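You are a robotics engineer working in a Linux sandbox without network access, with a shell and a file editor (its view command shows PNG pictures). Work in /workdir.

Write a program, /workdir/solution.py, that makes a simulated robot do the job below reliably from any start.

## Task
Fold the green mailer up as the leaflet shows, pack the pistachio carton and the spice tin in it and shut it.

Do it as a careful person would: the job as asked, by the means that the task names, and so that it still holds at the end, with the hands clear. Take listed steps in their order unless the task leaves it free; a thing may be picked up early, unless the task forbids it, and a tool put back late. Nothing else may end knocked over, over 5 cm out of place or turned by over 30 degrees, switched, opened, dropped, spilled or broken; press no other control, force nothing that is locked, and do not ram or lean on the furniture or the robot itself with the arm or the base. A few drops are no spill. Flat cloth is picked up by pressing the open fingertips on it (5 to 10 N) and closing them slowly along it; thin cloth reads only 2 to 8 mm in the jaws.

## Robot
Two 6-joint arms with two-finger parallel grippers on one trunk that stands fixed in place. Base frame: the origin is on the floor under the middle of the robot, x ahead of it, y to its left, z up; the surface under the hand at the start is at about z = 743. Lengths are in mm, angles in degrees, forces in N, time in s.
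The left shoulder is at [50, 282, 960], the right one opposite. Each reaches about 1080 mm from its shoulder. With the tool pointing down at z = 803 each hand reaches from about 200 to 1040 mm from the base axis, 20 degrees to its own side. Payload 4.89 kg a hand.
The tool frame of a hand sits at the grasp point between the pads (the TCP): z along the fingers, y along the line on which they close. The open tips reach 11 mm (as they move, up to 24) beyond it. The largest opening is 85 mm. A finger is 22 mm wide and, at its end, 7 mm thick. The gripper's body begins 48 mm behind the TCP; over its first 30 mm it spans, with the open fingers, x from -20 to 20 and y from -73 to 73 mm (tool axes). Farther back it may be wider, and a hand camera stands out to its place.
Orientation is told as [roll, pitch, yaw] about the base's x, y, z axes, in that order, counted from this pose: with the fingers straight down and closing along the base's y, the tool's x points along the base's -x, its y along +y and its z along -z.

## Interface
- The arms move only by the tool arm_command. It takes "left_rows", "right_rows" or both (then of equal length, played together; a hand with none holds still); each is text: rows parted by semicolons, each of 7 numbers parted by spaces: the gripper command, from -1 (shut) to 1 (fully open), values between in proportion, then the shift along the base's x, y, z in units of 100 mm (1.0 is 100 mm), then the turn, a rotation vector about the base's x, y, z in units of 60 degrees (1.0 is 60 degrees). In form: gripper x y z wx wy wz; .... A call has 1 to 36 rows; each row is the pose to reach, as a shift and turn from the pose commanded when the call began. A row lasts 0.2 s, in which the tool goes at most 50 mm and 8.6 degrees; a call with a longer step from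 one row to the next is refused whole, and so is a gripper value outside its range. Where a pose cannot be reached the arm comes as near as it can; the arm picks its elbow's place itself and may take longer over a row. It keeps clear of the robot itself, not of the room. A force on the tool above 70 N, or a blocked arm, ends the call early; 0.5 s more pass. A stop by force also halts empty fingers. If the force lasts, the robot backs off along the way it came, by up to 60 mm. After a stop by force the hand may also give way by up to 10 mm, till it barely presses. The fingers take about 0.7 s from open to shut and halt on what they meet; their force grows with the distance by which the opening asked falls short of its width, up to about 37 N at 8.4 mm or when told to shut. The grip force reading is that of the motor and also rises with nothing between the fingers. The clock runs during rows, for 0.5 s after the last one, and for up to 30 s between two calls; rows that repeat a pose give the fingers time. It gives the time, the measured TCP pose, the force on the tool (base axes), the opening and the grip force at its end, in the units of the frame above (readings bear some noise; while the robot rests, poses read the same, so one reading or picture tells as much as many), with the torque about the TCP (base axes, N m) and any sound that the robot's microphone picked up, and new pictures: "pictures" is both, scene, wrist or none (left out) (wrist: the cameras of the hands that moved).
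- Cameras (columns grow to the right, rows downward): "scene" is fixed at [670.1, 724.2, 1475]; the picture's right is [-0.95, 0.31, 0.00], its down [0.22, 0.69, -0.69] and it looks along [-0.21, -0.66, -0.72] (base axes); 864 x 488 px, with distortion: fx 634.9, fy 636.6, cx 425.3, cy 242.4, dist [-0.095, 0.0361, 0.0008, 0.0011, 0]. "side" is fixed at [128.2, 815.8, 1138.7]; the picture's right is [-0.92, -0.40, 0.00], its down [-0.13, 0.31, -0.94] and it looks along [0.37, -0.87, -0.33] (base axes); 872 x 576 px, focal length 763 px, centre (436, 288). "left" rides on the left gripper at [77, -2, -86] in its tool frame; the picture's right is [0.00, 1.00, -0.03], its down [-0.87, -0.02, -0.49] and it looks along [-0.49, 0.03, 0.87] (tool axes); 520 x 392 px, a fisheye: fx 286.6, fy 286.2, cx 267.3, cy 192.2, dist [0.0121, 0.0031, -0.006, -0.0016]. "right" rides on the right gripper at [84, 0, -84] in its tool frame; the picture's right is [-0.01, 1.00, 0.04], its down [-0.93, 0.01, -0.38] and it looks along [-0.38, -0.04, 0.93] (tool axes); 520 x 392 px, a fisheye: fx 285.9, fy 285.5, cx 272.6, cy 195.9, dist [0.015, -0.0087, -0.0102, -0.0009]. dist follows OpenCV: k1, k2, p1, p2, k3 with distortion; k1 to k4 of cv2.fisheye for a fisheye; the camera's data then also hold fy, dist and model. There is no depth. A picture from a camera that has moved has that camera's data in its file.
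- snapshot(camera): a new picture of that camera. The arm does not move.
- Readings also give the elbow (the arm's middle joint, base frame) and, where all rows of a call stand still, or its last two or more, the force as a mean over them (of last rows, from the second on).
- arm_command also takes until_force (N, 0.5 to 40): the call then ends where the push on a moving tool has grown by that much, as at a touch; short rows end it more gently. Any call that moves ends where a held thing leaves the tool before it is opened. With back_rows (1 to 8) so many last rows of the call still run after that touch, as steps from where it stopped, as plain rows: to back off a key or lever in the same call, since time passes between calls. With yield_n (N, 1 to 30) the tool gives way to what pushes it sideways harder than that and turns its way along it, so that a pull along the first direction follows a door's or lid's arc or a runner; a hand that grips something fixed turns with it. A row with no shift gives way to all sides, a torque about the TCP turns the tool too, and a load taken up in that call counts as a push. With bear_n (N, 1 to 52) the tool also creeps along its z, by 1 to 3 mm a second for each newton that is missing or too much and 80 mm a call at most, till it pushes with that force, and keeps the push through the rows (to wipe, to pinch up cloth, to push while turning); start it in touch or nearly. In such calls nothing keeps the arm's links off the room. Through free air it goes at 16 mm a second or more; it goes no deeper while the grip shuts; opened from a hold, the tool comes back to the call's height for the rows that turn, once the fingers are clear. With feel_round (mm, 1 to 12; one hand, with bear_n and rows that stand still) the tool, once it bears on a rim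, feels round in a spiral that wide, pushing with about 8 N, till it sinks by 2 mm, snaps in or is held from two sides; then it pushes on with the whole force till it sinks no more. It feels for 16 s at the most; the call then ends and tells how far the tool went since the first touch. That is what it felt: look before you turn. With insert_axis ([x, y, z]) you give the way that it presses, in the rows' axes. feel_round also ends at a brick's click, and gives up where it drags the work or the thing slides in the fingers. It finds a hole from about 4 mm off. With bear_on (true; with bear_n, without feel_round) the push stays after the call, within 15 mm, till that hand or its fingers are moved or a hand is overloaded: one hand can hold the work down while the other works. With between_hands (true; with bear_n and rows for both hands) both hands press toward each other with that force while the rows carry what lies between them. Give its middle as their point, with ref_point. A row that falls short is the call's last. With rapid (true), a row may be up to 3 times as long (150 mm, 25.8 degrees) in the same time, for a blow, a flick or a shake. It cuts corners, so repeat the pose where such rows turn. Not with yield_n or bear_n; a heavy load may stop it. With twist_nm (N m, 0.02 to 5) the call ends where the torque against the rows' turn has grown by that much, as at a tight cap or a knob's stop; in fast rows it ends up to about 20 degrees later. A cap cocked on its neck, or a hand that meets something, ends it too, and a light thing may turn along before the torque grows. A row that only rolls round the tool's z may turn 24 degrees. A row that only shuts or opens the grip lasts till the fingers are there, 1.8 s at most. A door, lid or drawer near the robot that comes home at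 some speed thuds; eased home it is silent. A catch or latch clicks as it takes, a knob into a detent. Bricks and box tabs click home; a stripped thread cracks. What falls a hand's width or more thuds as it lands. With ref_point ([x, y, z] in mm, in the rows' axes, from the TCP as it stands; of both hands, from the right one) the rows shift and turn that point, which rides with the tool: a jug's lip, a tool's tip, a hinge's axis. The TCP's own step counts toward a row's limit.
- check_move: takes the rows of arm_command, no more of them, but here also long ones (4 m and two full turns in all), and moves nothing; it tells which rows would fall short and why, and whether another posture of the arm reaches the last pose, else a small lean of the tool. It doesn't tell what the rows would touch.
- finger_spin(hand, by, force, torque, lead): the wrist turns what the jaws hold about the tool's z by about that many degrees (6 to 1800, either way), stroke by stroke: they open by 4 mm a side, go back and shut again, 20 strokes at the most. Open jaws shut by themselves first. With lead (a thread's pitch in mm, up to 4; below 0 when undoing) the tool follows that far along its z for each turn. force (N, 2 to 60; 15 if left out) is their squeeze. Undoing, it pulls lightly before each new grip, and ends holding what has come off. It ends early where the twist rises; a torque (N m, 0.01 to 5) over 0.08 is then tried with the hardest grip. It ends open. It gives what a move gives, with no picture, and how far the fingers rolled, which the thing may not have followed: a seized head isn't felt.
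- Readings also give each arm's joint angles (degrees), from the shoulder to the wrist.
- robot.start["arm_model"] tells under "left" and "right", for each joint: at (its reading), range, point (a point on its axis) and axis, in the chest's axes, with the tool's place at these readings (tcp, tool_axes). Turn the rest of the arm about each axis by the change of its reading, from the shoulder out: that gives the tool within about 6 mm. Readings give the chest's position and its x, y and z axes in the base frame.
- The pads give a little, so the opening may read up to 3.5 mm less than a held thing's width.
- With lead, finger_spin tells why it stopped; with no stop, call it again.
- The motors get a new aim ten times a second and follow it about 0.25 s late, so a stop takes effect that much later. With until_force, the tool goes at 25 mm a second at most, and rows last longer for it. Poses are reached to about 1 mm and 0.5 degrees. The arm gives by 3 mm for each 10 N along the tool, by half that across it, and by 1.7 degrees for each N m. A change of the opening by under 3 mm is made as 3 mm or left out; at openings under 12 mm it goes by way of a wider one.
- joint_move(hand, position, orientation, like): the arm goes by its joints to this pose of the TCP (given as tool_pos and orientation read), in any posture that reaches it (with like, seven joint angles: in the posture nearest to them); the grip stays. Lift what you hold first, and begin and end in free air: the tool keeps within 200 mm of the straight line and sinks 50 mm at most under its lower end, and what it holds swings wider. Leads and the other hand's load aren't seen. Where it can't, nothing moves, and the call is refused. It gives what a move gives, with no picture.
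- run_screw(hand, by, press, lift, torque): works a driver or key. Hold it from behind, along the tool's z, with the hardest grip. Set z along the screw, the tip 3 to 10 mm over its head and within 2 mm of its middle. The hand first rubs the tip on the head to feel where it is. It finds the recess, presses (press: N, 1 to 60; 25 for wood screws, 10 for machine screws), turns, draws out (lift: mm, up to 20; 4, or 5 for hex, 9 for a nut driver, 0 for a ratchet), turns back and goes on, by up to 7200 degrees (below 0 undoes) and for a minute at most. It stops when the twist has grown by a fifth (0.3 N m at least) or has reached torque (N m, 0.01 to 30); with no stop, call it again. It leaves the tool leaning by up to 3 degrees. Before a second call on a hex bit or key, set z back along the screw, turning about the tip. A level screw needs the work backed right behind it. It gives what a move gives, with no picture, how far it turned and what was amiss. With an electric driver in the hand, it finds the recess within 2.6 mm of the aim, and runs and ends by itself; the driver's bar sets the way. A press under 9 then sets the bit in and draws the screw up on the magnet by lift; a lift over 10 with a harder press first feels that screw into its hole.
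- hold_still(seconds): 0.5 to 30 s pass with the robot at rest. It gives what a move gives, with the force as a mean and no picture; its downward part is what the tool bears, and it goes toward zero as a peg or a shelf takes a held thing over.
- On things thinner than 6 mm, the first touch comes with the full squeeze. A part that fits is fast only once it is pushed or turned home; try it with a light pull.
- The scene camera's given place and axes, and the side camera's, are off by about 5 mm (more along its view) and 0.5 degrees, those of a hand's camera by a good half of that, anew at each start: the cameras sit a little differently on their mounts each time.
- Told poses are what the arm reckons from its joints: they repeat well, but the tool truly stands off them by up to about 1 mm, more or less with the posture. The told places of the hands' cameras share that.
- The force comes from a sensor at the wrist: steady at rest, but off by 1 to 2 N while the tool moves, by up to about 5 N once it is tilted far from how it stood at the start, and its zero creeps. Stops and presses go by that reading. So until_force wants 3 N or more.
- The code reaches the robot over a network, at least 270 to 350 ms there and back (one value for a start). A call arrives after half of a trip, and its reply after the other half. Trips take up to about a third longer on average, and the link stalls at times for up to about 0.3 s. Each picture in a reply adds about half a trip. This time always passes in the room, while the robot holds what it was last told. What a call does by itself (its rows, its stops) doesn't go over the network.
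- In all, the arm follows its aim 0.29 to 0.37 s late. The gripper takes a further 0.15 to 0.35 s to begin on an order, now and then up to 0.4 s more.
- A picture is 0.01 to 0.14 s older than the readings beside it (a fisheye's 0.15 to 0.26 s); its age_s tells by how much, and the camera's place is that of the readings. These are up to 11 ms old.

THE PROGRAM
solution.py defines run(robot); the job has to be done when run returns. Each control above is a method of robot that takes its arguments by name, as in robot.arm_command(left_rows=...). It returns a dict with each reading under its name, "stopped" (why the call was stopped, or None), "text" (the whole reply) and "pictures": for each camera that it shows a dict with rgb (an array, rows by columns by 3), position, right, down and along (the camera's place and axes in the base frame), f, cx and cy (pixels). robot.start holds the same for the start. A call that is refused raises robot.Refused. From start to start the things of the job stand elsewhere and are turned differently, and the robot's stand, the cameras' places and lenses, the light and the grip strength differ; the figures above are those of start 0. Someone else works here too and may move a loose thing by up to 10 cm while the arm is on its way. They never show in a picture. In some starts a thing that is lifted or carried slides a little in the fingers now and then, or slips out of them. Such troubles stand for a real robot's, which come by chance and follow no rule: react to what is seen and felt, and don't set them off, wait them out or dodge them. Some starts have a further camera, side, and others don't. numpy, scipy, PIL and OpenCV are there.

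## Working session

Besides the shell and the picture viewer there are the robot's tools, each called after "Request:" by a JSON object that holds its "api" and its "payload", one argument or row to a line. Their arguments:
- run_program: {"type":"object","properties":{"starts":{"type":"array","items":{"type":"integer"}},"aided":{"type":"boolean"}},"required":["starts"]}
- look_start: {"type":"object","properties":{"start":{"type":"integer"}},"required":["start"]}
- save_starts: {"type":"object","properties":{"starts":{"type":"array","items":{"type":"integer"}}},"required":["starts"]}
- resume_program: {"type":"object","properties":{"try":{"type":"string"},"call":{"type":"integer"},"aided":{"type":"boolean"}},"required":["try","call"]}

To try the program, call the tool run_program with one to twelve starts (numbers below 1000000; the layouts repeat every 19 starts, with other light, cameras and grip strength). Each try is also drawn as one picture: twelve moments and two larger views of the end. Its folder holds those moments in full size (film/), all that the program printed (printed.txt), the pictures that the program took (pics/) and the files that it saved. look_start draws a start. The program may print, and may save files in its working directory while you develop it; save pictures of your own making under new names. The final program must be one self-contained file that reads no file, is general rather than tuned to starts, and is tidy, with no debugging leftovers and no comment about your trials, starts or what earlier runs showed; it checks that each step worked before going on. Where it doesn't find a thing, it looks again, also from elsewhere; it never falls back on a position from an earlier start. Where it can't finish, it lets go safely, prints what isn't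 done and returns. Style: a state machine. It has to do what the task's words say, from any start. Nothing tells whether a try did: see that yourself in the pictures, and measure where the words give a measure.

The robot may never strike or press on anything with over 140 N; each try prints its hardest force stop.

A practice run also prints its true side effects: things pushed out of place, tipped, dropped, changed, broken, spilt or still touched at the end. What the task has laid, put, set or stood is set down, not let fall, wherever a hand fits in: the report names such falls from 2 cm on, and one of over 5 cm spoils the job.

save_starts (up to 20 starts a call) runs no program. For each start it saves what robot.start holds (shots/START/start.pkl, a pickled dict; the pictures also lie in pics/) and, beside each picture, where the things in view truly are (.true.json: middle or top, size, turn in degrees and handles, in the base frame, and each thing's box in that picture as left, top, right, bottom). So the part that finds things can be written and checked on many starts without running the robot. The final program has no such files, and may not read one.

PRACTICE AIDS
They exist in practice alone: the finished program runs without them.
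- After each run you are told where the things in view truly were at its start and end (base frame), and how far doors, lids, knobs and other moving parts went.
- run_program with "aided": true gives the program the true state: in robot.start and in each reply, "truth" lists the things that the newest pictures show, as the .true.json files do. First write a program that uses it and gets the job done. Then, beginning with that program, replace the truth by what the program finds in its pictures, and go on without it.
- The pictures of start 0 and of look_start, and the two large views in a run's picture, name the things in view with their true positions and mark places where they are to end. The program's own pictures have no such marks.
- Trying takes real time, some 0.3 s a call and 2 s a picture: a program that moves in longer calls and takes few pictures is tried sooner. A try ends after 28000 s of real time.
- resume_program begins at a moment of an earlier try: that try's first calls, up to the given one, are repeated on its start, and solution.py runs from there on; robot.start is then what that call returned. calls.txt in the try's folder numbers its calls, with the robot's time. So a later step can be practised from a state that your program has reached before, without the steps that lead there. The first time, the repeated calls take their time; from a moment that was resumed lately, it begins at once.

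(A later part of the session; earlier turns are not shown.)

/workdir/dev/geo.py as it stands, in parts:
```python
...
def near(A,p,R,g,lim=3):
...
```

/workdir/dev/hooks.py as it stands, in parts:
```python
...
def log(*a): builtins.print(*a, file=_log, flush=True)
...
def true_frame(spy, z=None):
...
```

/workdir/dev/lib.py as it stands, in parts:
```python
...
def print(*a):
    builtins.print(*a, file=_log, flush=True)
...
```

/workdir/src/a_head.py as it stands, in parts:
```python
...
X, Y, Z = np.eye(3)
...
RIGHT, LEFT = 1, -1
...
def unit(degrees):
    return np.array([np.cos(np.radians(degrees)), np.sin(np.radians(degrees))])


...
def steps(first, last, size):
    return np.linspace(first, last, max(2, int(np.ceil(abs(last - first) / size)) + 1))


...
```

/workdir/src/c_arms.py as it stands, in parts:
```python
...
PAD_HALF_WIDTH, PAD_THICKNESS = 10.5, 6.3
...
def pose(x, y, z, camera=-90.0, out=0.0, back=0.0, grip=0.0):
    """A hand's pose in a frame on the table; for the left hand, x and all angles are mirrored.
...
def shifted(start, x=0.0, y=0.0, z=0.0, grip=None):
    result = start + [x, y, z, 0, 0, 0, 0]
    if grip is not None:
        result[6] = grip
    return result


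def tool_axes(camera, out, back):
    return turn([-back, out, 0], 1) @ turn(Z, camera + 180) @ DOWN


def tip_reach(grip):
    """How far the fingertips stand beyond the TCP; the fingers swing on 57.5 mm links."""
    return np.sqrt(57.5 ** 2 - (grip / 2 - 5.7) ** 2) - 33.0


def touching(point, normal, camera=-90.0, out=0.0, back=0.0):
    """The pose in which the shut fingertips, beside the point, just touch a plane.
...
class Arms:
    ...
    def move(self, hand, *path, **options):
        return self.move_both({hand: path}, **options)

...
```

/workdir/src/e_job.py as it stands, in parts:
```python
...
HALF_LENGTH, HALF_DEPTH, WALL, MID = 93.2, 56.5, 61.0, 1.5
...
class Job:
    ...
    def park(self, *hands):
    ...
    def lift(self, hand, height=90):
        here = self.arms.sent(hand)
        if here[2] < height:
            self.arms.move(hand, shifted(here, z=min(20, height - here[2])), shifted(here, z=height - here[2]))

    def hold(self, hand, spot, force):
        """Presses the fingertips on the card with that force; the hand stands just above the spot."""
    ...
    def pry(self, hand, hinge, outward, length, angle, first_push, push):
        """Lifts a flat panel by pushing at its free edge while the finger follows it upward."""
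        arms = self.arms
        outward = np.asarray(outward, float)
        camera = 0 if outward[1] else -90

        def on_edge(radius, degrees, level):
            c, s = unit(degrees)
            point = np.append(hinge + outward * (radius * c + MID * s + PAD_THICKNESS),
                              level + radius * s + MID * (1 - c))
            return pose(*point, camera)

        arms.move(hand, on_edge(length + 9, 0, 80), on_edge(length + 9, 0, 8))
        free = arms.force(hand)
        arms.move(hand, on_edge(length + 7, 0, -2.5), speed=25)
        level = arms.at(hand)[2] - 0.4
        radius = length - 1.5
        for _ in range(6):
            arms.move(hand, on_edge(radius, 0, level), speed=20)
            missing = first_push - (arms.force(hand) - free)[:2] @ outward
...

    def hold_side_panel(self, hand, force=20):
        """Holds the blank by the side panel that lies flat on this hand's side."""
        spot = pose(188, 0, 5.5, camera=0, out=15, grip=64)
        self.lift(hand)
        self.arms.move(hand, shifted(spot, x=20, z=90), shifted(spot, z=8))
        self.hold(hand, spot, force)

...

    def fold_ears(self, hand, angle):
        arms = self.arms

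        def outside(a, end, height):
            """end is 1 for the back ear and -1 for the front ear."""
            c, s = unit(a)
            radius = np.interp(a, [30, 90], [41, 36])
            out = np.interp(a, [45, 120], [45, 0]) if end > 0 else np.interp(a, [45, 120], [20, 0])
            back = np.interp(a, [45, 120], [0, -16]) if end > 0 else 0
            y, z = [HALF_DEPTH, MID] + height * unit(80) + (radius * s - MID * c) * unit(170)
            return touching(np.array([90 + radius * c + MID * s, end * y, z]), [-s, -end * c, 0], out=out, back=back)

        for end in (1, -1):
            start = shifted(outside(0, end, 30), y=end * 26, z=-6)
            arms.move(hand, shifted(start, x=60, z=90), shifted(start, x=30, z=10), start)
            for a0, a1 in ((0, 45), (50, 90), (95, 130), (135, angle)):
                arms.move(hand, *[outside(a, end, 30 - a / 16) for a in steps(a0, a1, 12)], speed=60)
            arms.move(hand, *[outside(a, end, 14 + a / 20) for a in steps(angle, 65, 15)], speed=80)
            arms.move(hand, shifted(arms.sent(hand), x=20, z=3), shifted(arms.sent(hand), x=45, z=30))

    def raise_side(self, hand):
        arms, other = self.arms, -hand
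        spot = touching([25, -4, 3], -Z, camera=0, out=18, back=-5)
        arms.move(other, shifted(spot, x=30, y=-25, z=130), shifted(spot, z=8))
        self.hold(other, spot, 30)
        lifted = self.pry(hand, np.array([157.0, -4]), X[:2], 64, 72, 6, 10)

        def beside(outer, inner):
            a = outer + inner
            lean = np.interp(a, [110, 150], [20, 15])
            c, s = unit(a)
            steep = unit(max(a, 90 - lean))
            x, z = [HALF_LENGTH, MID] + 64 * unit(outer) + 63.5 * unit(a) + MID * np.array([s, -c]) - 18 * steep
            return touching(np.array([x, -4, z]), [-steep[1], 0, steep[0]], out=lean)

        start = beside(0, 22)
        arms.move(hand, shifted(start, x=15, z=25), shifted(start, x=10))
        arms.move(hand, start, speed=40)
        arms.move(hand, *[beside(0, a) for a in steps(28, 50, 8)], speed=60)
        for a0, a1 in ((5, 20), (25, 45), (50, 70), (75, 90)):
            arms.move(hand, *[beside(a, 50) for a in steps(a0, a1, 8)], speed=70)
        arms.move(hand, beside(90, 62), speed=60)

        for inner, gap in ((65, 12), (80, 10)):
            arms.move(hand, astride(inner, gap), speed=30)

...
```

```bash
cd /workdir && python3 - <<'E'
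s=open('src/e_job.py').read()
s=s.replace('''        camera = 0 if outward[1] else -90

        def on_edge(radius, degrees, level):
            c, s = unit(degrees)
            point = np.append(hinge + outward * (radius * c + MID * s + PAD_THICKNESS),
                              level + radius * s + MID * (1 - c))
            return pose(*point, camera)
''','''        finger = PAD_THICKNESS if outward[1] else PAD_HALF_WIDTH

        def on_edge(radius, degrees, level):
            c, s = unit(degrees)
            point = np.append(hinge + outward * (radius * c + MID * s + finger),
                              level + radius * s + MID * (1 - c))
            return pose(*point, camera=0)
''')
s=s.replace('''    def hold_side_panel(self, hand, force=20):''','''    def hold_side_panel(self, hand, force=20, x=188):''').replace("spot = pose(188, 0, 5.5, camera=0, out=15, grip=64)\n        self.lift","spot = pose(x, 0, 5.5, camera=0, out=15, grip=56)\n        self.lift")
s=s.replace('''        lifted = self.pry(hand, np.array([157.0, -4]), X[:2], 64, 72, 6, 10)
''','')
s=s.replace('''        arms.move(hand, shifted(start, x=15, z=25), shifted(start, x=10))
        arms.move(hand, start, speed=40)
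        arms.move(hand, *[beside(0, a) for a in steps(28, 50, 8)], speed=60)
        for a0, a1 in ((5, 20), (25, 45), (50, 70), (75, 90)):
            arms.move(hand, *[beside(a, 50) for a in steps(a0, a1, 8)], speed=70)
        arms.move(hand, beside(90, 62), speed=60)

        for inner, gap in ((65, 12), (80, 10)):
''','''        arms.move(hand, shifted(start, x=15, z=80), shifted(start, x=10))
        arms.move(hand, start, speed=40)
        arms.move(hand, *[beside(0, a) for a in steps(28, 75, 8)], speed=60)
        for a0, a1 in ((5, 20), (25, 45), (50, 70), (75, 88)):
            arms.move(hand, *[beside(a, 75) for a in steps(a0, a1, 8)], speed=70)

        for inner, gap in ((78, 12), (85, 10)):
''')
s=s.replace('''    def fold_ears(''','''    def crease_rim(self, hand):
        """Breaks both creases of a side wall's rim while the outer wall is held flat."""
        arms, other = self.arms, -hand
        spot = touching([-116, 0, 3], -Z, camera=0, out=32)
        self.lift(other)
        arms.move(other, shifted(spot, x=60, y=-15, z=100), shifted(spot, z=8))
        self.hold(other, spot, 38)
        lifted = self.pry(hand, np.array([157.0, 0]), X[:2], 64, 66, 6, 10)

        def corner(x, z, out):
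            c, s = unit(out)
            return pose(x + PAD_HALF_WIDTH * c, 0, z - PAD_HALF_WIDTH * s, camera=0, out=out)

        path = [corner(*([160, MID] + 62 * unit(a) - 14 * unit(78)), 12) for a in steps(18, 82, 8)]
        arms.move(hand, shifted(path[0], x=12, z=15), shifted(path[0], x=8), *path, speed=70)
        arms.move(hand, corner(167, 40, 24), corner(164, 10, 24), speed=60)
        for x, z in ((161, 11.3), (158, 13.2), (155, 15.2), (152, 17), (149, 18.5)):
            arms.move(hand, corner(x, z, 24), speed=25)
        arms.move(hand, corner(165, 22, 24), corner(215, 25, 15), corner(230, 60, 10), speed=80)
        return lifted

    def fold_ears(''')
# ears: lean to the front earlier
s=s.replace('''            out = np.interp(a, [45, 120], [45, 0]) if end > 0 else np.interp(a, [45, 120], [20, 0])
            back = np.interp(a, [45, 120], [0, -16]) if end > 0 else 0
''','''            out = np.interp(a, [60, 130], [45, 0]) if end > 0 else np.interp(a, [45, 120], [20, 0])
            back = np.interp(a, [25, 70], [0, -24]) if end > 0 else 0
''')
open('src/e_job.py','w').write(s)
E
cat > dev/main.py <<'E'
def main(job, spy):
    def see():
        spy.snapshot(camera='side'); job.arms.frame = true_frame(spy, 749.5)
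    see(); job.park()
    log(job.crease_rim(LEFT)); job.park(); see()
    log(job.crease_rim(RIGHT)); job.park(); see()
    job.hold_side_panel(LEFT, 24, 130)
    job.fold_ears(RIGHT, 146); job.park(); see()
    job.hold_side_panel(RIGHT, 24, 130)
    job.fold_ears(LEFT, 146); job.park(); see()
E
./mk
```

```text
(no output)
```

Request:
{"api": "resume_program", "payload": {
  "try": "020_start1",
  "call": 63,
  "aided": true
}}

```text
start 1: the program ran to its end; ended at 322 s after 94 calls; force stops 0; side effects: none; picture: runs/023_start1/film.png
truly, at the start (base frame, mm): green mailer middle [484.0, 28.0, 751.0], turned -85.0 degrees; pistachio carton middle [472.0, 373.0, 759.0], turned 35.0 degrees; green mailer inside top [488.0, 28.0, 753.0], turned -85.0 degrees; spice tin middle [543.0, -266.0, 758.0], turned -43.0 degrees; green mailer right inner wall middle [499.0, -163.0, 751.0], turned to 0.0 degrees (shut 90.0, open 0.0); green mailer right wall top middle [496.0, -130.0, 751.0], turned to 0.0 degrees (shut 90.0, open 0.0); green mailer right outer wall middle [494.0, -96.0, 751.0], turned to -0.0 degrees (shut 90.0, open 0.0); green mailer right back ear middle [578.0, -80.0, 751.0], turned to 0.0 degrees (shut 90.0, open 0.0); green mailer left lid wing middle [648.0, 145.0, 751.0], turned to 0.0 degrees (shut 90.0, open 0.0); mailer leaflet middle [883.0, 101.0, 882.0], turned -78.0 degrees; green mailer right front ear middle [408.0, -94.0, 751.0], turned to -0.0 degrees (shut 90.0, open 0.0); green mailer left back ear middle [560.0, 149.0, 751.0], turned to 0.0 degrees (shut 90.0, open 0.0); green mailer right lid wing middle [665.0, -63.0, 751.0], turned to 0.0 degrees (shut 90.0, open 0.0); green mailer left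 inner wall middle [469.0, 218.0, 751.0], turned to 0.0 degrees (shut 90.0, open 0.0); green mailer back wall middle [571.0, 35.0, 751.0], turned to -0.0 degrees (shut 90.0, open 0.0); green mailer left wall top middle [471.0, 185.0, 751.0], turned to 0.0 degrees (shut 90.0, open 0.0)
truly, at the end (base frame, mm): green mailer middle [436.0, 40.0, 751.0], turned -88.0 degrees; pistachio carton middle [472.0, 373.0, 759.0], turned 35.0 degrees; green mailer inside top [440.0, 40.0, 753.0], turned -88.0 degrees; spice tin middle [543.0, -266.0, 758.0], turned -43.0 degrees; green mailer right inner wall middle [442.0, -126.0, 782.0], turned to 68.4 degrees (shut 90.0, open 0.0); green mailer right front ear middle [376.0, -77.0, 779.0], turned to -0.5 degrees (shut 90.0, open 0.0); green mailer left inner wall middle [430.0, 203.0, 785.0], turned to 47.7 degrees (shut 90.0, open 0.0); green mailer left lid wing middle [545.0, 147.0, 854.0], turned to -16.7 degrees (shut 90.0, open 0.0); green mailer right lid wing middle [552.0, -60.0, 854.0], turned to -16.1 degrees (shut 90.0, open 0.0); green mailer right wall top middle [442.0, -118.0, 752.0], turned to 12.4 degrees (shut 90.0, open 0.0); green mailer right back ear middle [488.0, -58.0, 788.0], turned to 68.2 degrees (shut 90.0, open 0.0); green mailer right outer wall middle [441.0, -84.0, 751.0], turned to -0.0 degrees (shut 90.0, open 0.0); green mailer left wall top middle [430.0, 197.0, 753.0], turned to 35.4 degrees (shut 90.0, open 0.0); green mailer left back ear middle [486.0, 149.0, 785.0], turned to 45.2 degrees (shut 90.0, open 0.0); green mailer left front ear middle [367.0, 152.0, 779.0], turned to -0.4 degrees (shut 90.0, open 0.0); green mailer left outer wall middle [432.0, 164.0, 751.0], turned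 to 0.2 degrees (shut 90.0, open 0.0)
truly, parts that move: green mailer right inner wall turns from 90 (shut) to 0 (open) degrees: 0 at the start, 0 to 135.9 on the way, 68.4 at the end; green mailer right wall top turns from 90 (shut) to 0 (open) degrees: 0 at the start, -0.2 to 30.5 on the way, 12.4 at the end; green mailer right outer wall turns from 90 (shut) to 0 (open) degrees: -0 at the start, -0.4 to 2.4 on the way, -0 at the end; green mailer right back ear turns from 90 (shut) to 0 (open) degrees: 0 at the start, -4.3 to 117.2 on the way, 68.2 at the end; green mailer left lid wing turns from 90 (shut) to 0 (open) degrees: 0 at the start, -21.4 to 0 on the way, -16.7 at the end; green mailer right front ear turns from 90 (shut) to 0 (open) degrees: -0 at the start, -0.9 to -0 on the way, -0.5 at the end; green mailer left back ear turns from 90 (shut) to 0 (open) degrees: 0 at the start, -18.9 to 86 on the way, 45.2 at the end; green mailer right lid wing turns from 90 (shut) to 0 (open) degrees: 0 at the start, -23.3 to 0.2 on the way, -16.1 at the end
```

```bash
cd /workdir && ALL=1 python3 dev/show.py -1 5:29;  python3 dev/show.py -1 30:200
```

```text
5 crease_rim R(-116,0,16 g0 F0,0,1 ) F=75 B=70 Lid=4 M(1,0,0,0)
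6 hold<crease_rim R(-117,1,8 g0 F10,-4,28 pad+/oL:-0 pad-/oL:-0)  M(0,1,0,0)
7  R(-118,1,8 g0 F8,-4,35 pad+/oL:-0 pad-/oL:-0)  M(-1,1,0,0)
8 pry<crease_rim L(-240,-1,9 g0 F0,0,1 ) 
9  L(-239,-1,0 g0 F-3,-2,6 pad+/table:0) 
10  L(-232,0,0 g0 F-6,1,0 pad+/iL:-2 pad-/iL:-2 pad+/table:0) 
11  L(-231,0,5 g0 F-7,1,0 pad+/iL:-2 pad-/iL:-2) tL=2 iL=2
12  L(-231,0,8 g0 F-9,0,1 pad+/iL:-2 pad-/iL:-2) tL=4 iL=4
13  L(-230,0,12 g0 F-8,0,1 pad+/iL:-2 pad-/iL:-2) tL=6 iL=6
14  L(-229,0,17 g0 F-9,-1,0 pad+/iL:-2 pad-/iL:-2) tL=8 iL=8
15  L(-228,-1,21 g0 F-8,0,1 pad+/iL:-2 pad-/iL:-2) tL=10 iL=10
16  L(-194,-1,57 g0 F-2,0,0 pad-/iL:-1 pad+/iL:-1) tL=17 iL=53 M(-1,2,0,0)
17  L(-238,-1,36 g0 F0,0,0 ) tL=4 iL=24
18 crease_rim L(-176,-1,47 g0 F-2,1,0 pad-/iL:-0 pad+/iL:-0) tL=17 iL=69
19  L(-176,-1,6 g0 F-6,1,2 knuck-/iL:-5 knuck+/iL:-5) tL=12 iL=60
20  L(-173,-1,8 g0 F-9,-1,1 pad-/iL:-1 pad+/iL:-1) tL=17 iL=68
21  L(-170,-1,9 g0 F-9,-1,-1 pad-/iL:-1 pad+/iL:-1) tL=30 iL=75
22  L(-167,-1,11 g0 F-6,-1,-1 pad-/iL:0 pad+/iL:0) tL=42
23  L(-163,-1,13 g0 F-6,0,1 pad-/iL:-0 pad+/iL:-0) tL=51
24  L(-160,0,15 g0 F-5,1,1 pad-/iL:-0 pad+/iL:-0) tL=58
25  L(-241,0,59 g0 F0,0,1 ) tL=26 iL=41
26 park L(-230,-40,200 g0 F0,1,0 ) R(230,-40,200 g0 F0,0,1 )  M(3,1,1,0)
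27 settle<park 
29 crease_rim L(99,-5,43 g0 F1,0,1 )  M(0,0,0,0)
False
False

30 crease_rim L(116,0,17 g0 F1,0,1 ) F=75 B=69 Lid=4 tL=26 iL=41 M(0,0,0,0)
31 hold<crease_rim L(117,0,9 g0 F-10,-4,29 pad-/oR:0 pad+/oR:0)  M(1,0,0,0)
43 crease_rim R(177,-1,47 g0 F2,0,0 pad-/iR:0 pad+/iR:0) tR=17 iR=71
44  R(176,0,6 g0 F7,0,3 pad-/iR:-0 pad+/iR:-0) tR=12 iR=68
45  R(174,0,7 g0 F9,0,1 pad-/iR:-1 pad+/iR:-1) tR=16 iR=73
46  R(170,0,8 g0 F9,1,0 pad-/iR:-1 pad+/iR:-1) tR=25 iR=85
47  R(167,0,11 g0 F7,1,0 pad-/iR:-0 pad+/iR:-0) tR=30 iR=92
48  R(164,0,13 g0 F5,0,1 pad-/iR:-0 pad+/iR:-0) iR=99
49  R(160,-1,15 g0 F4,0,1 pad-/iR:-0 pad+/iR:-0) iR=104
50  R(240,-1,59 g0 F-1,-1,0 ) tR=13 iR=54
51 park L(-230,-40,200 g0 F0,1,0 ) R(230,-40,200 g0 F0,0,0 )  M(-2,1,-1,0)
54 hold_side_panel L(-130,0,14 g57 F0,0,1 )  M(0,0,0,0)
58 fold_ears R(129,43,35 g0 F3,5,2 pad+/eBR:-1 plate+/eBR:-1 foll-/iR:-4 knuck-/iR:-2) B=81 eBR=16 iR=64 M(0,-13,-4,0)
59  R(105,26,34 g0 F15,3,4 plate+/B:-2 pad+/B:0 plate+/eBR:-2 knuck+/eBR:0 knuck+/WR:-7 foll+/WR:-5 foll-/iR:-1 coupl-/iR:-1) B=84 Lid=1 WR=-10 eBR=42 oR=2 tR=22 iR=82 oL=2 M(-2,-29,-11,2)
60  R(83,25,31 g0 F19,0,5 plate+/B:-1 foll+/Lid:-1 coupl+/Lid:1 plate+/eBR:-1 foll+/eBR:1 knuck+/WR:-5 conn/WR:-3) Lid=-1 WR=-23 eBR=87 oR=0 tR=13 iR=54 eBL=-14 M(-31,-28,-11,1)
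61  R(75,29,28 g0 F28,-3,6 plate+/B:0 foll+/Lid:-1 coupl+/Lid:0 foll+/eBR:-0 plate+/eBR:0 knuck+/WR:-4 conn/WR:-3) WL=-2 eBR=94 eBL=-19 oL=-0 M(-39,-26,-10,0)
62  R(117,30,26 g0 F0,1,-1 ) B=69 Lid=2 WR=-16 eBR=49 eBL=-6 M(-37,-30,-12,0)
64  R(131,-99,26 g0 F1,0,0 plate+/iR:-1) tR=15 iR=63
65  R(128,-43,33 g0 F1,-1,1 plate+/iR:-2 pad+/iR:-1) oR=2 tR=19 iR=80
66  R(103,-25,33 g0 F2,0,1 pad+/iR:-1 plate+/iR:1) B=68 eBR=66 tR=29 iR=107 M(-40,-27,-11,0)
67  R(79,-22,29 g0 F1,0,2 plate+/eBR:0 pad+/iR:-1) eBR=77 tR=26 iR=130
68  R(69,-29,27 g0 F2,1,1 plate+/eBR:0 pad+/iR:1 pad-/iR:1) B=70 eBR=89 iR=136
69  R(119,-32,25 g0 F0,0,0 pad+/iR:-1 plate+/iR:-0) B=66 eBR=50 oR=0 tR=17 iR=101
70  R(164,-31,55 g0 F0,0,0 ) tR=14 iR=73
71 park L(-148,0,69 g56 F0,0,0 ) R(178,-32,108 g0 F0,0,0 )  stopped in row 3 (left hand): the held thing left the tool; the commanded p
75 hold_side_panel R(130,0,13 g56 F0,0,1 knuck-/eBR:-2 pad-/eBR:-1 knuck+/iR:-1 knuck-/iR:-1)  M(0,0,0,0)
78 fold_ears L(-130,44,34 g0 F-3,5,5 pad-/eBL:-0 plate-/eBL:1 foll+/iL:-1 coupl+/iL:-1) B=80 iL=48 iR=71 eBL=16 M(-1,-13,5,0)
79  L(-105,25,34 g0 F-14,3,4 plate-/B:-2 pad-/B:-0 plate-/eBL:-2 pad-/eBL:-0 knuck-/WL:-7 foll-/WL:-4 coupl+/iL:-2) B=83 WL=-10 tL=40 iL=55 iR=68 eBL=43 oL=2 M(2,-29,11,2)
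80  L(-82,24,30 g0 F-15,2,4 plate-/B:-0 foll-/Lid:-1 coupl-/Lid:1 plate-/eBL:-0 foll-/eBL:-0 knuck-/WL:-4 knuck+/WL:-2) B=85 Lid=-3 WL=-21 eBR=77 tL=26 iL=41 eBL=84 oL=0 M(31,-29,10,0)
81  L(-72,30,29 g0 F-14,2,6 plate-/B:-1 foll-/Lid:-2 coupl-/Lid:-1 foll-/eBL:-1 plate-/eBL:-1 knuck-/WL:-5 knuck+/WL:-3) WL=-20 WR=-19 eBR=101 eBL=86 M(40,-27,9,0)
82  L(-117,30,25 g0 F1,1,0 knuck+/iL:-2) B=71 Lid=1 WL=-17 eBR=98 tL=21 iL=35 eBL=45
83  L(-161,30,54 g0 F1,1,-1 ) WR=-16
84  L(-131,-100,25 g0 F-1,0,1 plate-/iL:-1) B=69 tL=29 iL=44
85  L(-128,-43,33 g0 F-1,-1,0 plate-/iL:-2 pad-/iL:1) tL=36 iL=53 oL=2
86  L(-106,-25,34 g0 F-11,-1,3 pad-/iL:-1 plate-/iL:-1) B=68 eBR=108 tL=59 iL=62 eBL=48 M(45,-25,8,0)
87  L(-80,-23,29 g0 F-3,1,1 pad-/iL:-1) eBR=117 tL=69 iL=82 eBL=78 M(50,-23,8,0)
88  L(-70,-28,26 g0 F-2,1,2 pad-/iL:-1) iL=90 eBL=81 oL=-0
89  L(-119,-32,25 g0 F0,0,0 plate-/iL:-2 pad-/iL:1) tL=40 iL=54 eBL=45 M(49,-23,8,0)
90  L(-164,-32,55 g0 F0,0,-1 ) tL=36 iL=48
91 park L(-178,-32,109 g0 F0,1,0 ) R(149,0,70 g56 F0,0,0 ) B=64 eBR=68 M(33,-21,10,0) stopped in row 3 (right hand): the held thing left the tool; the commanded 
False
False
```

```bash
cd /workdir
cat > dev/ear.py <<'E'
import sys; sys.path.insert(0,'dev'); import geo
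exec(open('src/a_head.py').read()+open('src/c_arms.py').read())
MID=1.5;HALF_DEPTH=56.5
def tool(p): R=tool_axes(*p[3:6]); return p[:3]-R[:,2]*tip_reach(p[6]),R,p[6]
def outside(a, end, height, outk, backk, camk):
    c, s = unit(a)
    radius = np.interp(a, [30, 90], [42, 36])
    out = np.interp(a, *outk); back=np.interp(a,*backk)
    y, z = [HALF_DEPTH, MID] + height * unit(80) + (radius * s - MID * c) * unit(170)
    return touching(np.array([90 + radius * c + MID * s, end * y, z]), [-s, -end * c, 0], camera=np.interp(a,*camk), out=out, back=back)
for name,k in (('new',(([60,130],[45,0]),([25,70],[0,-24]),([0,1],[-90,-90]))),('b',(([40,110],[45,0]),([10,55],[0,-28]),([0,1],[-90,-90]))),('c',(([40,120],[42,0]),([10,55],[0,-28]),([20,90],[-90,-40])))):
  print(name)
  for a in range(0,150,12):
    p=outside(a,1,30-a/16,*k); o=set()
    for B in (70,90):
      for eF in (0,75):
        o|={f'{B}:'+c for c in geo.near(dict(B=B,Lid=5,F=76,eBR=a,eFR=eF),*tool(p),lim=8) if not c.startswith(('pad','plate')) }
    print(a,p[:3].round(),*sorted(o))
E
python3 dev/ear.py
```

```text
new
0 [132.  74.  31.]
12 [134.  65.  32.]
24 [134.  56.  32.]
36 [131.  48.  33.]
48 [126.  40.  33.]
60 [120.  34.  33.]
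72 [113.  29.  33.]
84 [105.  26.  32.]
96 [96. 24. 31.] 70:knuck+/eFR:8 90:knuck+/eFR:8
108 [90. 23. 30.] 70:knuck+/eFR:8 70:knuck-/eFR:6 90:knuck+/eFR:8 90:knuck-/eFR:6
120 [84. 23. 29.] 70:knuck-/eFR:6 90:knuck-/eFR:6
132 [76. 25. 28.]
144 [68. 29. 26.]
b
0 [132.  74.  31.]
12 [134.  65.  32.]
24 [134.  57.  32.]
36 [131.  48.  33.]
48 [127.  41.  33.]
60 [122.  35.  33.]
72 [115.  30.  33.]
84 [107.  26.  32.] 70:knuck+/eFR:8 90:knuck+/eFR:8
96 [99. 24. 31.] 70:knuck+/eFR:5 70:knuck-/eFR:5 90:knuck+/eFR:5 90:knuck-/eFR:5
108 [92. 22. 30.] 70:knuck-/eFR:3 90:knuck-/eFR:3
120 [84. 23. 29.] 70:knuck-/eFR:6 90:knuck-/eFR:6
132 [76. 25. 28.]
144 [68. 29. 26.]
c
0 [132.  74.  31.] 70:coupl+/WR:6
12 [134.  65.  32.] 90:coupl+/WR:8
24 [134.  57.  32.] 90:coupl+/WR:8
36 [132.  49.  33.]
48 [128.  41.  33.]
60 [121.  34.  33.]
72 [114.  30.  33.]
84 [107.  26.  32.] 70:coupl+/eFR:5 70:foll+/eFR:4 90:coupl+/eFR:5 90:foll+/eFR:4
96 [99. 24. 31.] 70:coupl+/eFR:0 70:foll+/eFR:-0 90:coupl+/eFR:0 90:foll+/eFR:-0
108 [92. 23. 30.] 70:foll+/eFR:7 70:knuck+/eFR:1 90:foll+/eFR:7 90:knuck+/eFR:1
120 [83. 23. 29.]
132 [75. 26. 28.]
144 [68. 30. 26.]
```

```bash
cd /workdir; ls; cat src/a_head.py src/c_arms.py
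```

```text
__pycache__
dev
last
mk
pics
runs
shots
solution.py
src
start0
v
"""Folds the green mailer, packs the pistachio carton and the spice tin in it and shuts it."""
import cv2
import numpy as np
from scipy import ndimage, optimize
from scipy.spatial.transform import Rotation

X, Y, Z = np.eye(3)
DOWN = np.diag([-1.0, 1.0, -1.0])
RIGHT, LEFT = 1, -1
NAME = {RIGHT: "right", LEFT: "left"}


class Failed(Exception):
    """A step did not work."""


def turn(axis, degrees):
    return Rotation.from_rotvec(np.asarray(axis, float) * degrees, degrees=True).as_matrix()


def turn_vector(matrix):
    return Rotation.from_matrix(matrix).as_rotvec(degrees=True)


def unit(degrees):
    return np.array([np.cos(np.radians(degrees)), np.sin(np.radians(degrees))])


def wrap(degrees, period=360.0):
    return (degrees + period / 2) % period - period / 2


def steps(first, last, size):
    return np.linspace(first, last, max(2, int(np.ceil(abs(last - first) / size)) + 1))


class Frame:
    """A frame on the table top, turned by yaw about the base's z."""

    def __init__(self, origin, yaw):
        self.origin = np.array(origin, float)
        self.yaw = float(yaw)
        self.axes = turn(Z, yaw)

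    def to_base(self, points):
        return np.asarray(points, float) @ self.axes.T + self.origin

    def from_base(self, points):
        return (np.asarray(points, float) - self.origin) @ self.axes

    def moved(self, x=0.0, y=0.0, yaw=0.0, z=0.0):
        return Frame(self.to_base([x, y, z]), self.yaw + yaw)


# ---------------------------------------------------------------------------------------------
# The arms
# ---------------------------------------------------------------------------------------------

PAD_HALF_WIDTH, PAD_THICKNESS = 10.5, 6.3
FINGER_CORNERS = np.array([[PAD_HALF_WIDTH, PAD_THICKNESS, 0], [7.5, 12.5, -7]])
GIVE_DOWN, GIVE_ACROSS = 0.32, 0.37  # mm for each newton at the fingertips


def pose(x, y, z, camera=-90.0, out=0.0, back=0.0, grip=0.0):
    """A hand's pose in a frame on the table; for the left hand, x and all angles are mirrored.

    x, y, z is the point between the fingertips, camera the bearing of the hand's camera, out and
    back how far the wrist leans toward +x and +y, and grip the opening.
    """
    return np.array([x, y, z, camera, out, back, grip], float)


def shifted(start, x=0.0, y=0.0, z=0.0, grip=None):
    result = start + [x, y, z, 0, 0, 0, 0]
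    if grip is not None:
        result[6] = grip
    return result


def tool_axes(camera, out, back):
    return turn([-back, out, 0], 1) @ turn(Z, camera + 180) @ DOWN


def tip_reach(grip):
    """How far the fingertips stand beyond the TCP; the fingers swing on 57.5 mm links."""
    return np.sqrt(57.5 ** 2 - (grip / 2 - 5.7) ** 2) - 33.0


def touching(point, normal, camera=-90.0, out=0.0, back=0.0):
    """The pose in which the shut fingertips, beside the point, just touch a plane.

    The normal points from the fingers into the plane.
    """
    normal = np.asarray(normal, float)
    x, y, z = normal @ tool_axes(camera, out, back)
    return pose(*(point - normal * max(FINGER_CORNERS @ [abs(x), abs(y), z])), camera, out, back)


class Arms:
    """Moves both hands along paths of poses given in self.frame."""

    def __init__(self, robot):
        self.robot = robot
        self.reading = robot.start
        self.frame = Frame([0, 0, 0], -90)
        self.aim = {}
        for hand in NAME:
            self.aim[hand] = (*self.tool(hand), min(85.0, self.opening(hand)))

    def tool(self, hand):
        angles = self.reading[NAME[hand] + "_orientation"]
        axes = Rotation.from_euler("xyz", angles, degrees=True).as_matrix() @ DOWN
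        return np.array(self.reading[NAME[hand] + "_tool_pos"], float), axes

    def opening(self, hand):
        return self.reading[NAME[hand] + "_grip_width"]

    def force(self, hand):
        return np.array(self.reading[NAME[hand] + "_wrist_force"]) @ self.frame.axes * [hand, 1, 1]

    def to_tool(self, hand, where):
        axes = np.diag([hand, 1, 1]) @ tool_axes(*where[3:6]) @ np.diag([1, hand, 1])
        axes = self.frame.axes @ axes
        tip = self.frame.to_base(where[:3] * [hand, 1, 1])
        return tip - axes[:, 2] * tip_reach(where[6]), axes, where[6]

    def to_pose(self, hand, position, axes, grip):
        tip = self.frame.from_base(position + axes[:, 2] * tip_reach(grip)) * [hand, 1, 1]
        axes = np.diag([hand, 1, 1]) @ self.frame.axes.T @ axes @ np.diag([1, hand, 1])
        wrist = -axes[:, 2]
        aside = np.hypot(wrist[0], wrist[1]) + 1e-9
        out, back = wrist[:2] / aside * np.degrees(np.arctan2(aside, wrist[2]))
        upright = turn([back, -out, 0], 1) @ axes
        camera = wrap(np.degrees(np.arctan2(upright[1, 0], upright[0, 0])) + 70) - 70
        return pose(*tip, camera, out, back, grip)

    def at(self, hand):
        """Where the hand is."""
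        return self.to_pose(hand, *self.tool(hand), self.opening(hand))

    def sent(self, hand):
        """Where the hand was told to be."""
        return self.to_pose(hand, *self.aim[hand])

    def settle(self, *hands):
        """Takes the measured poses of hands in free air as their commanded ones."""
        self.reading = self.robot.hold_still(seconds=0.5)
        for hand in hands:
            self.aim[hand] = (*self.tool(hand), self.aim[hand][2])

    def move(self, hand, *path, **options):
        return self.move_both({hand: path}, **options)

    def move_both(self, paths, speed=200.0, carrying=False, **options):
        """Runs the hands' paths together, pose by pose. Returns why it stopped early, or None."""
        rows = self.sample(paths, speed)
        while rows:
            part, rows = rows[:20], rows[20:]
            texts = {NAME[hand] + "_rows": "; ".join(self.row_text(hand, row[hand]) for row in part)
                     for hand in paths}
            self.reading = self.robot.arm_command(**texts, **options)
            self.aim.update(part[-1])
            stopped = self.reading["stopped"]
            if not stopped:
                continue
            for hand in NAME if "left the tool" not in stopped else paths:
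                self.aim[hand] = (*self.tool(hand), self.aim[hand][2])
            if carrying or "left the tool" not in stopped:
                return stopped
            done = np.argmin([sum(self.distance(hand, row[hand]) for hand in paths) for row in part])
            rows = part[done:] + rows
        return None

    def distance(self, hand, target):
        position, axes, _ = self.aim[hand]
        return np.linalg.norm(target[0] - position) + 5 * np.linalg.norm(turn_vector(target[1] @ axes.T))

    def sample(self, paths, speed):
        rows = []
        here = {hand: self.sent(hand) for hand in paths}
        for index in range(max(len(path) for path in paths.values())):
            there = {hand: path[min(index, len(path) - 1)] for hand, path in paths.items()}
            count = 1.0
            for hand in paths:
                change = there[hand] - here[hand]
                pace = min(speed, 90.0) if there[hand][2] < 50 else speed
                count = max(count, np.linalg.norm(change[:3]) / (0.2 * pace),
                            (abs(change[3]) + np.linalg.norm(change[4:6])) / 8.3,
                            abs(change[6]) / (0.2 * min(speed, 100.0)))
            count = int(np.ceil(count))
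            for share in np.arange(1, count + 1) / count:
                rows.append({hand: self.to_tool(hand, here[hand] + share * (there[hand] - here[hand]))
                             for hand in paths})
            here = there
        return rows

    def row_text(self, hand, target):
        position, axes, grip = target
        shift = (position - self.aim[hand][0]) / 100
        twist = turn_vector(axes @ self.aim[hand][1].T) / 60
        return " ".join("%.5f" % value for value in (np.clip(grip / 42.5 - 1, -1, 1), *shift, *twist))
```

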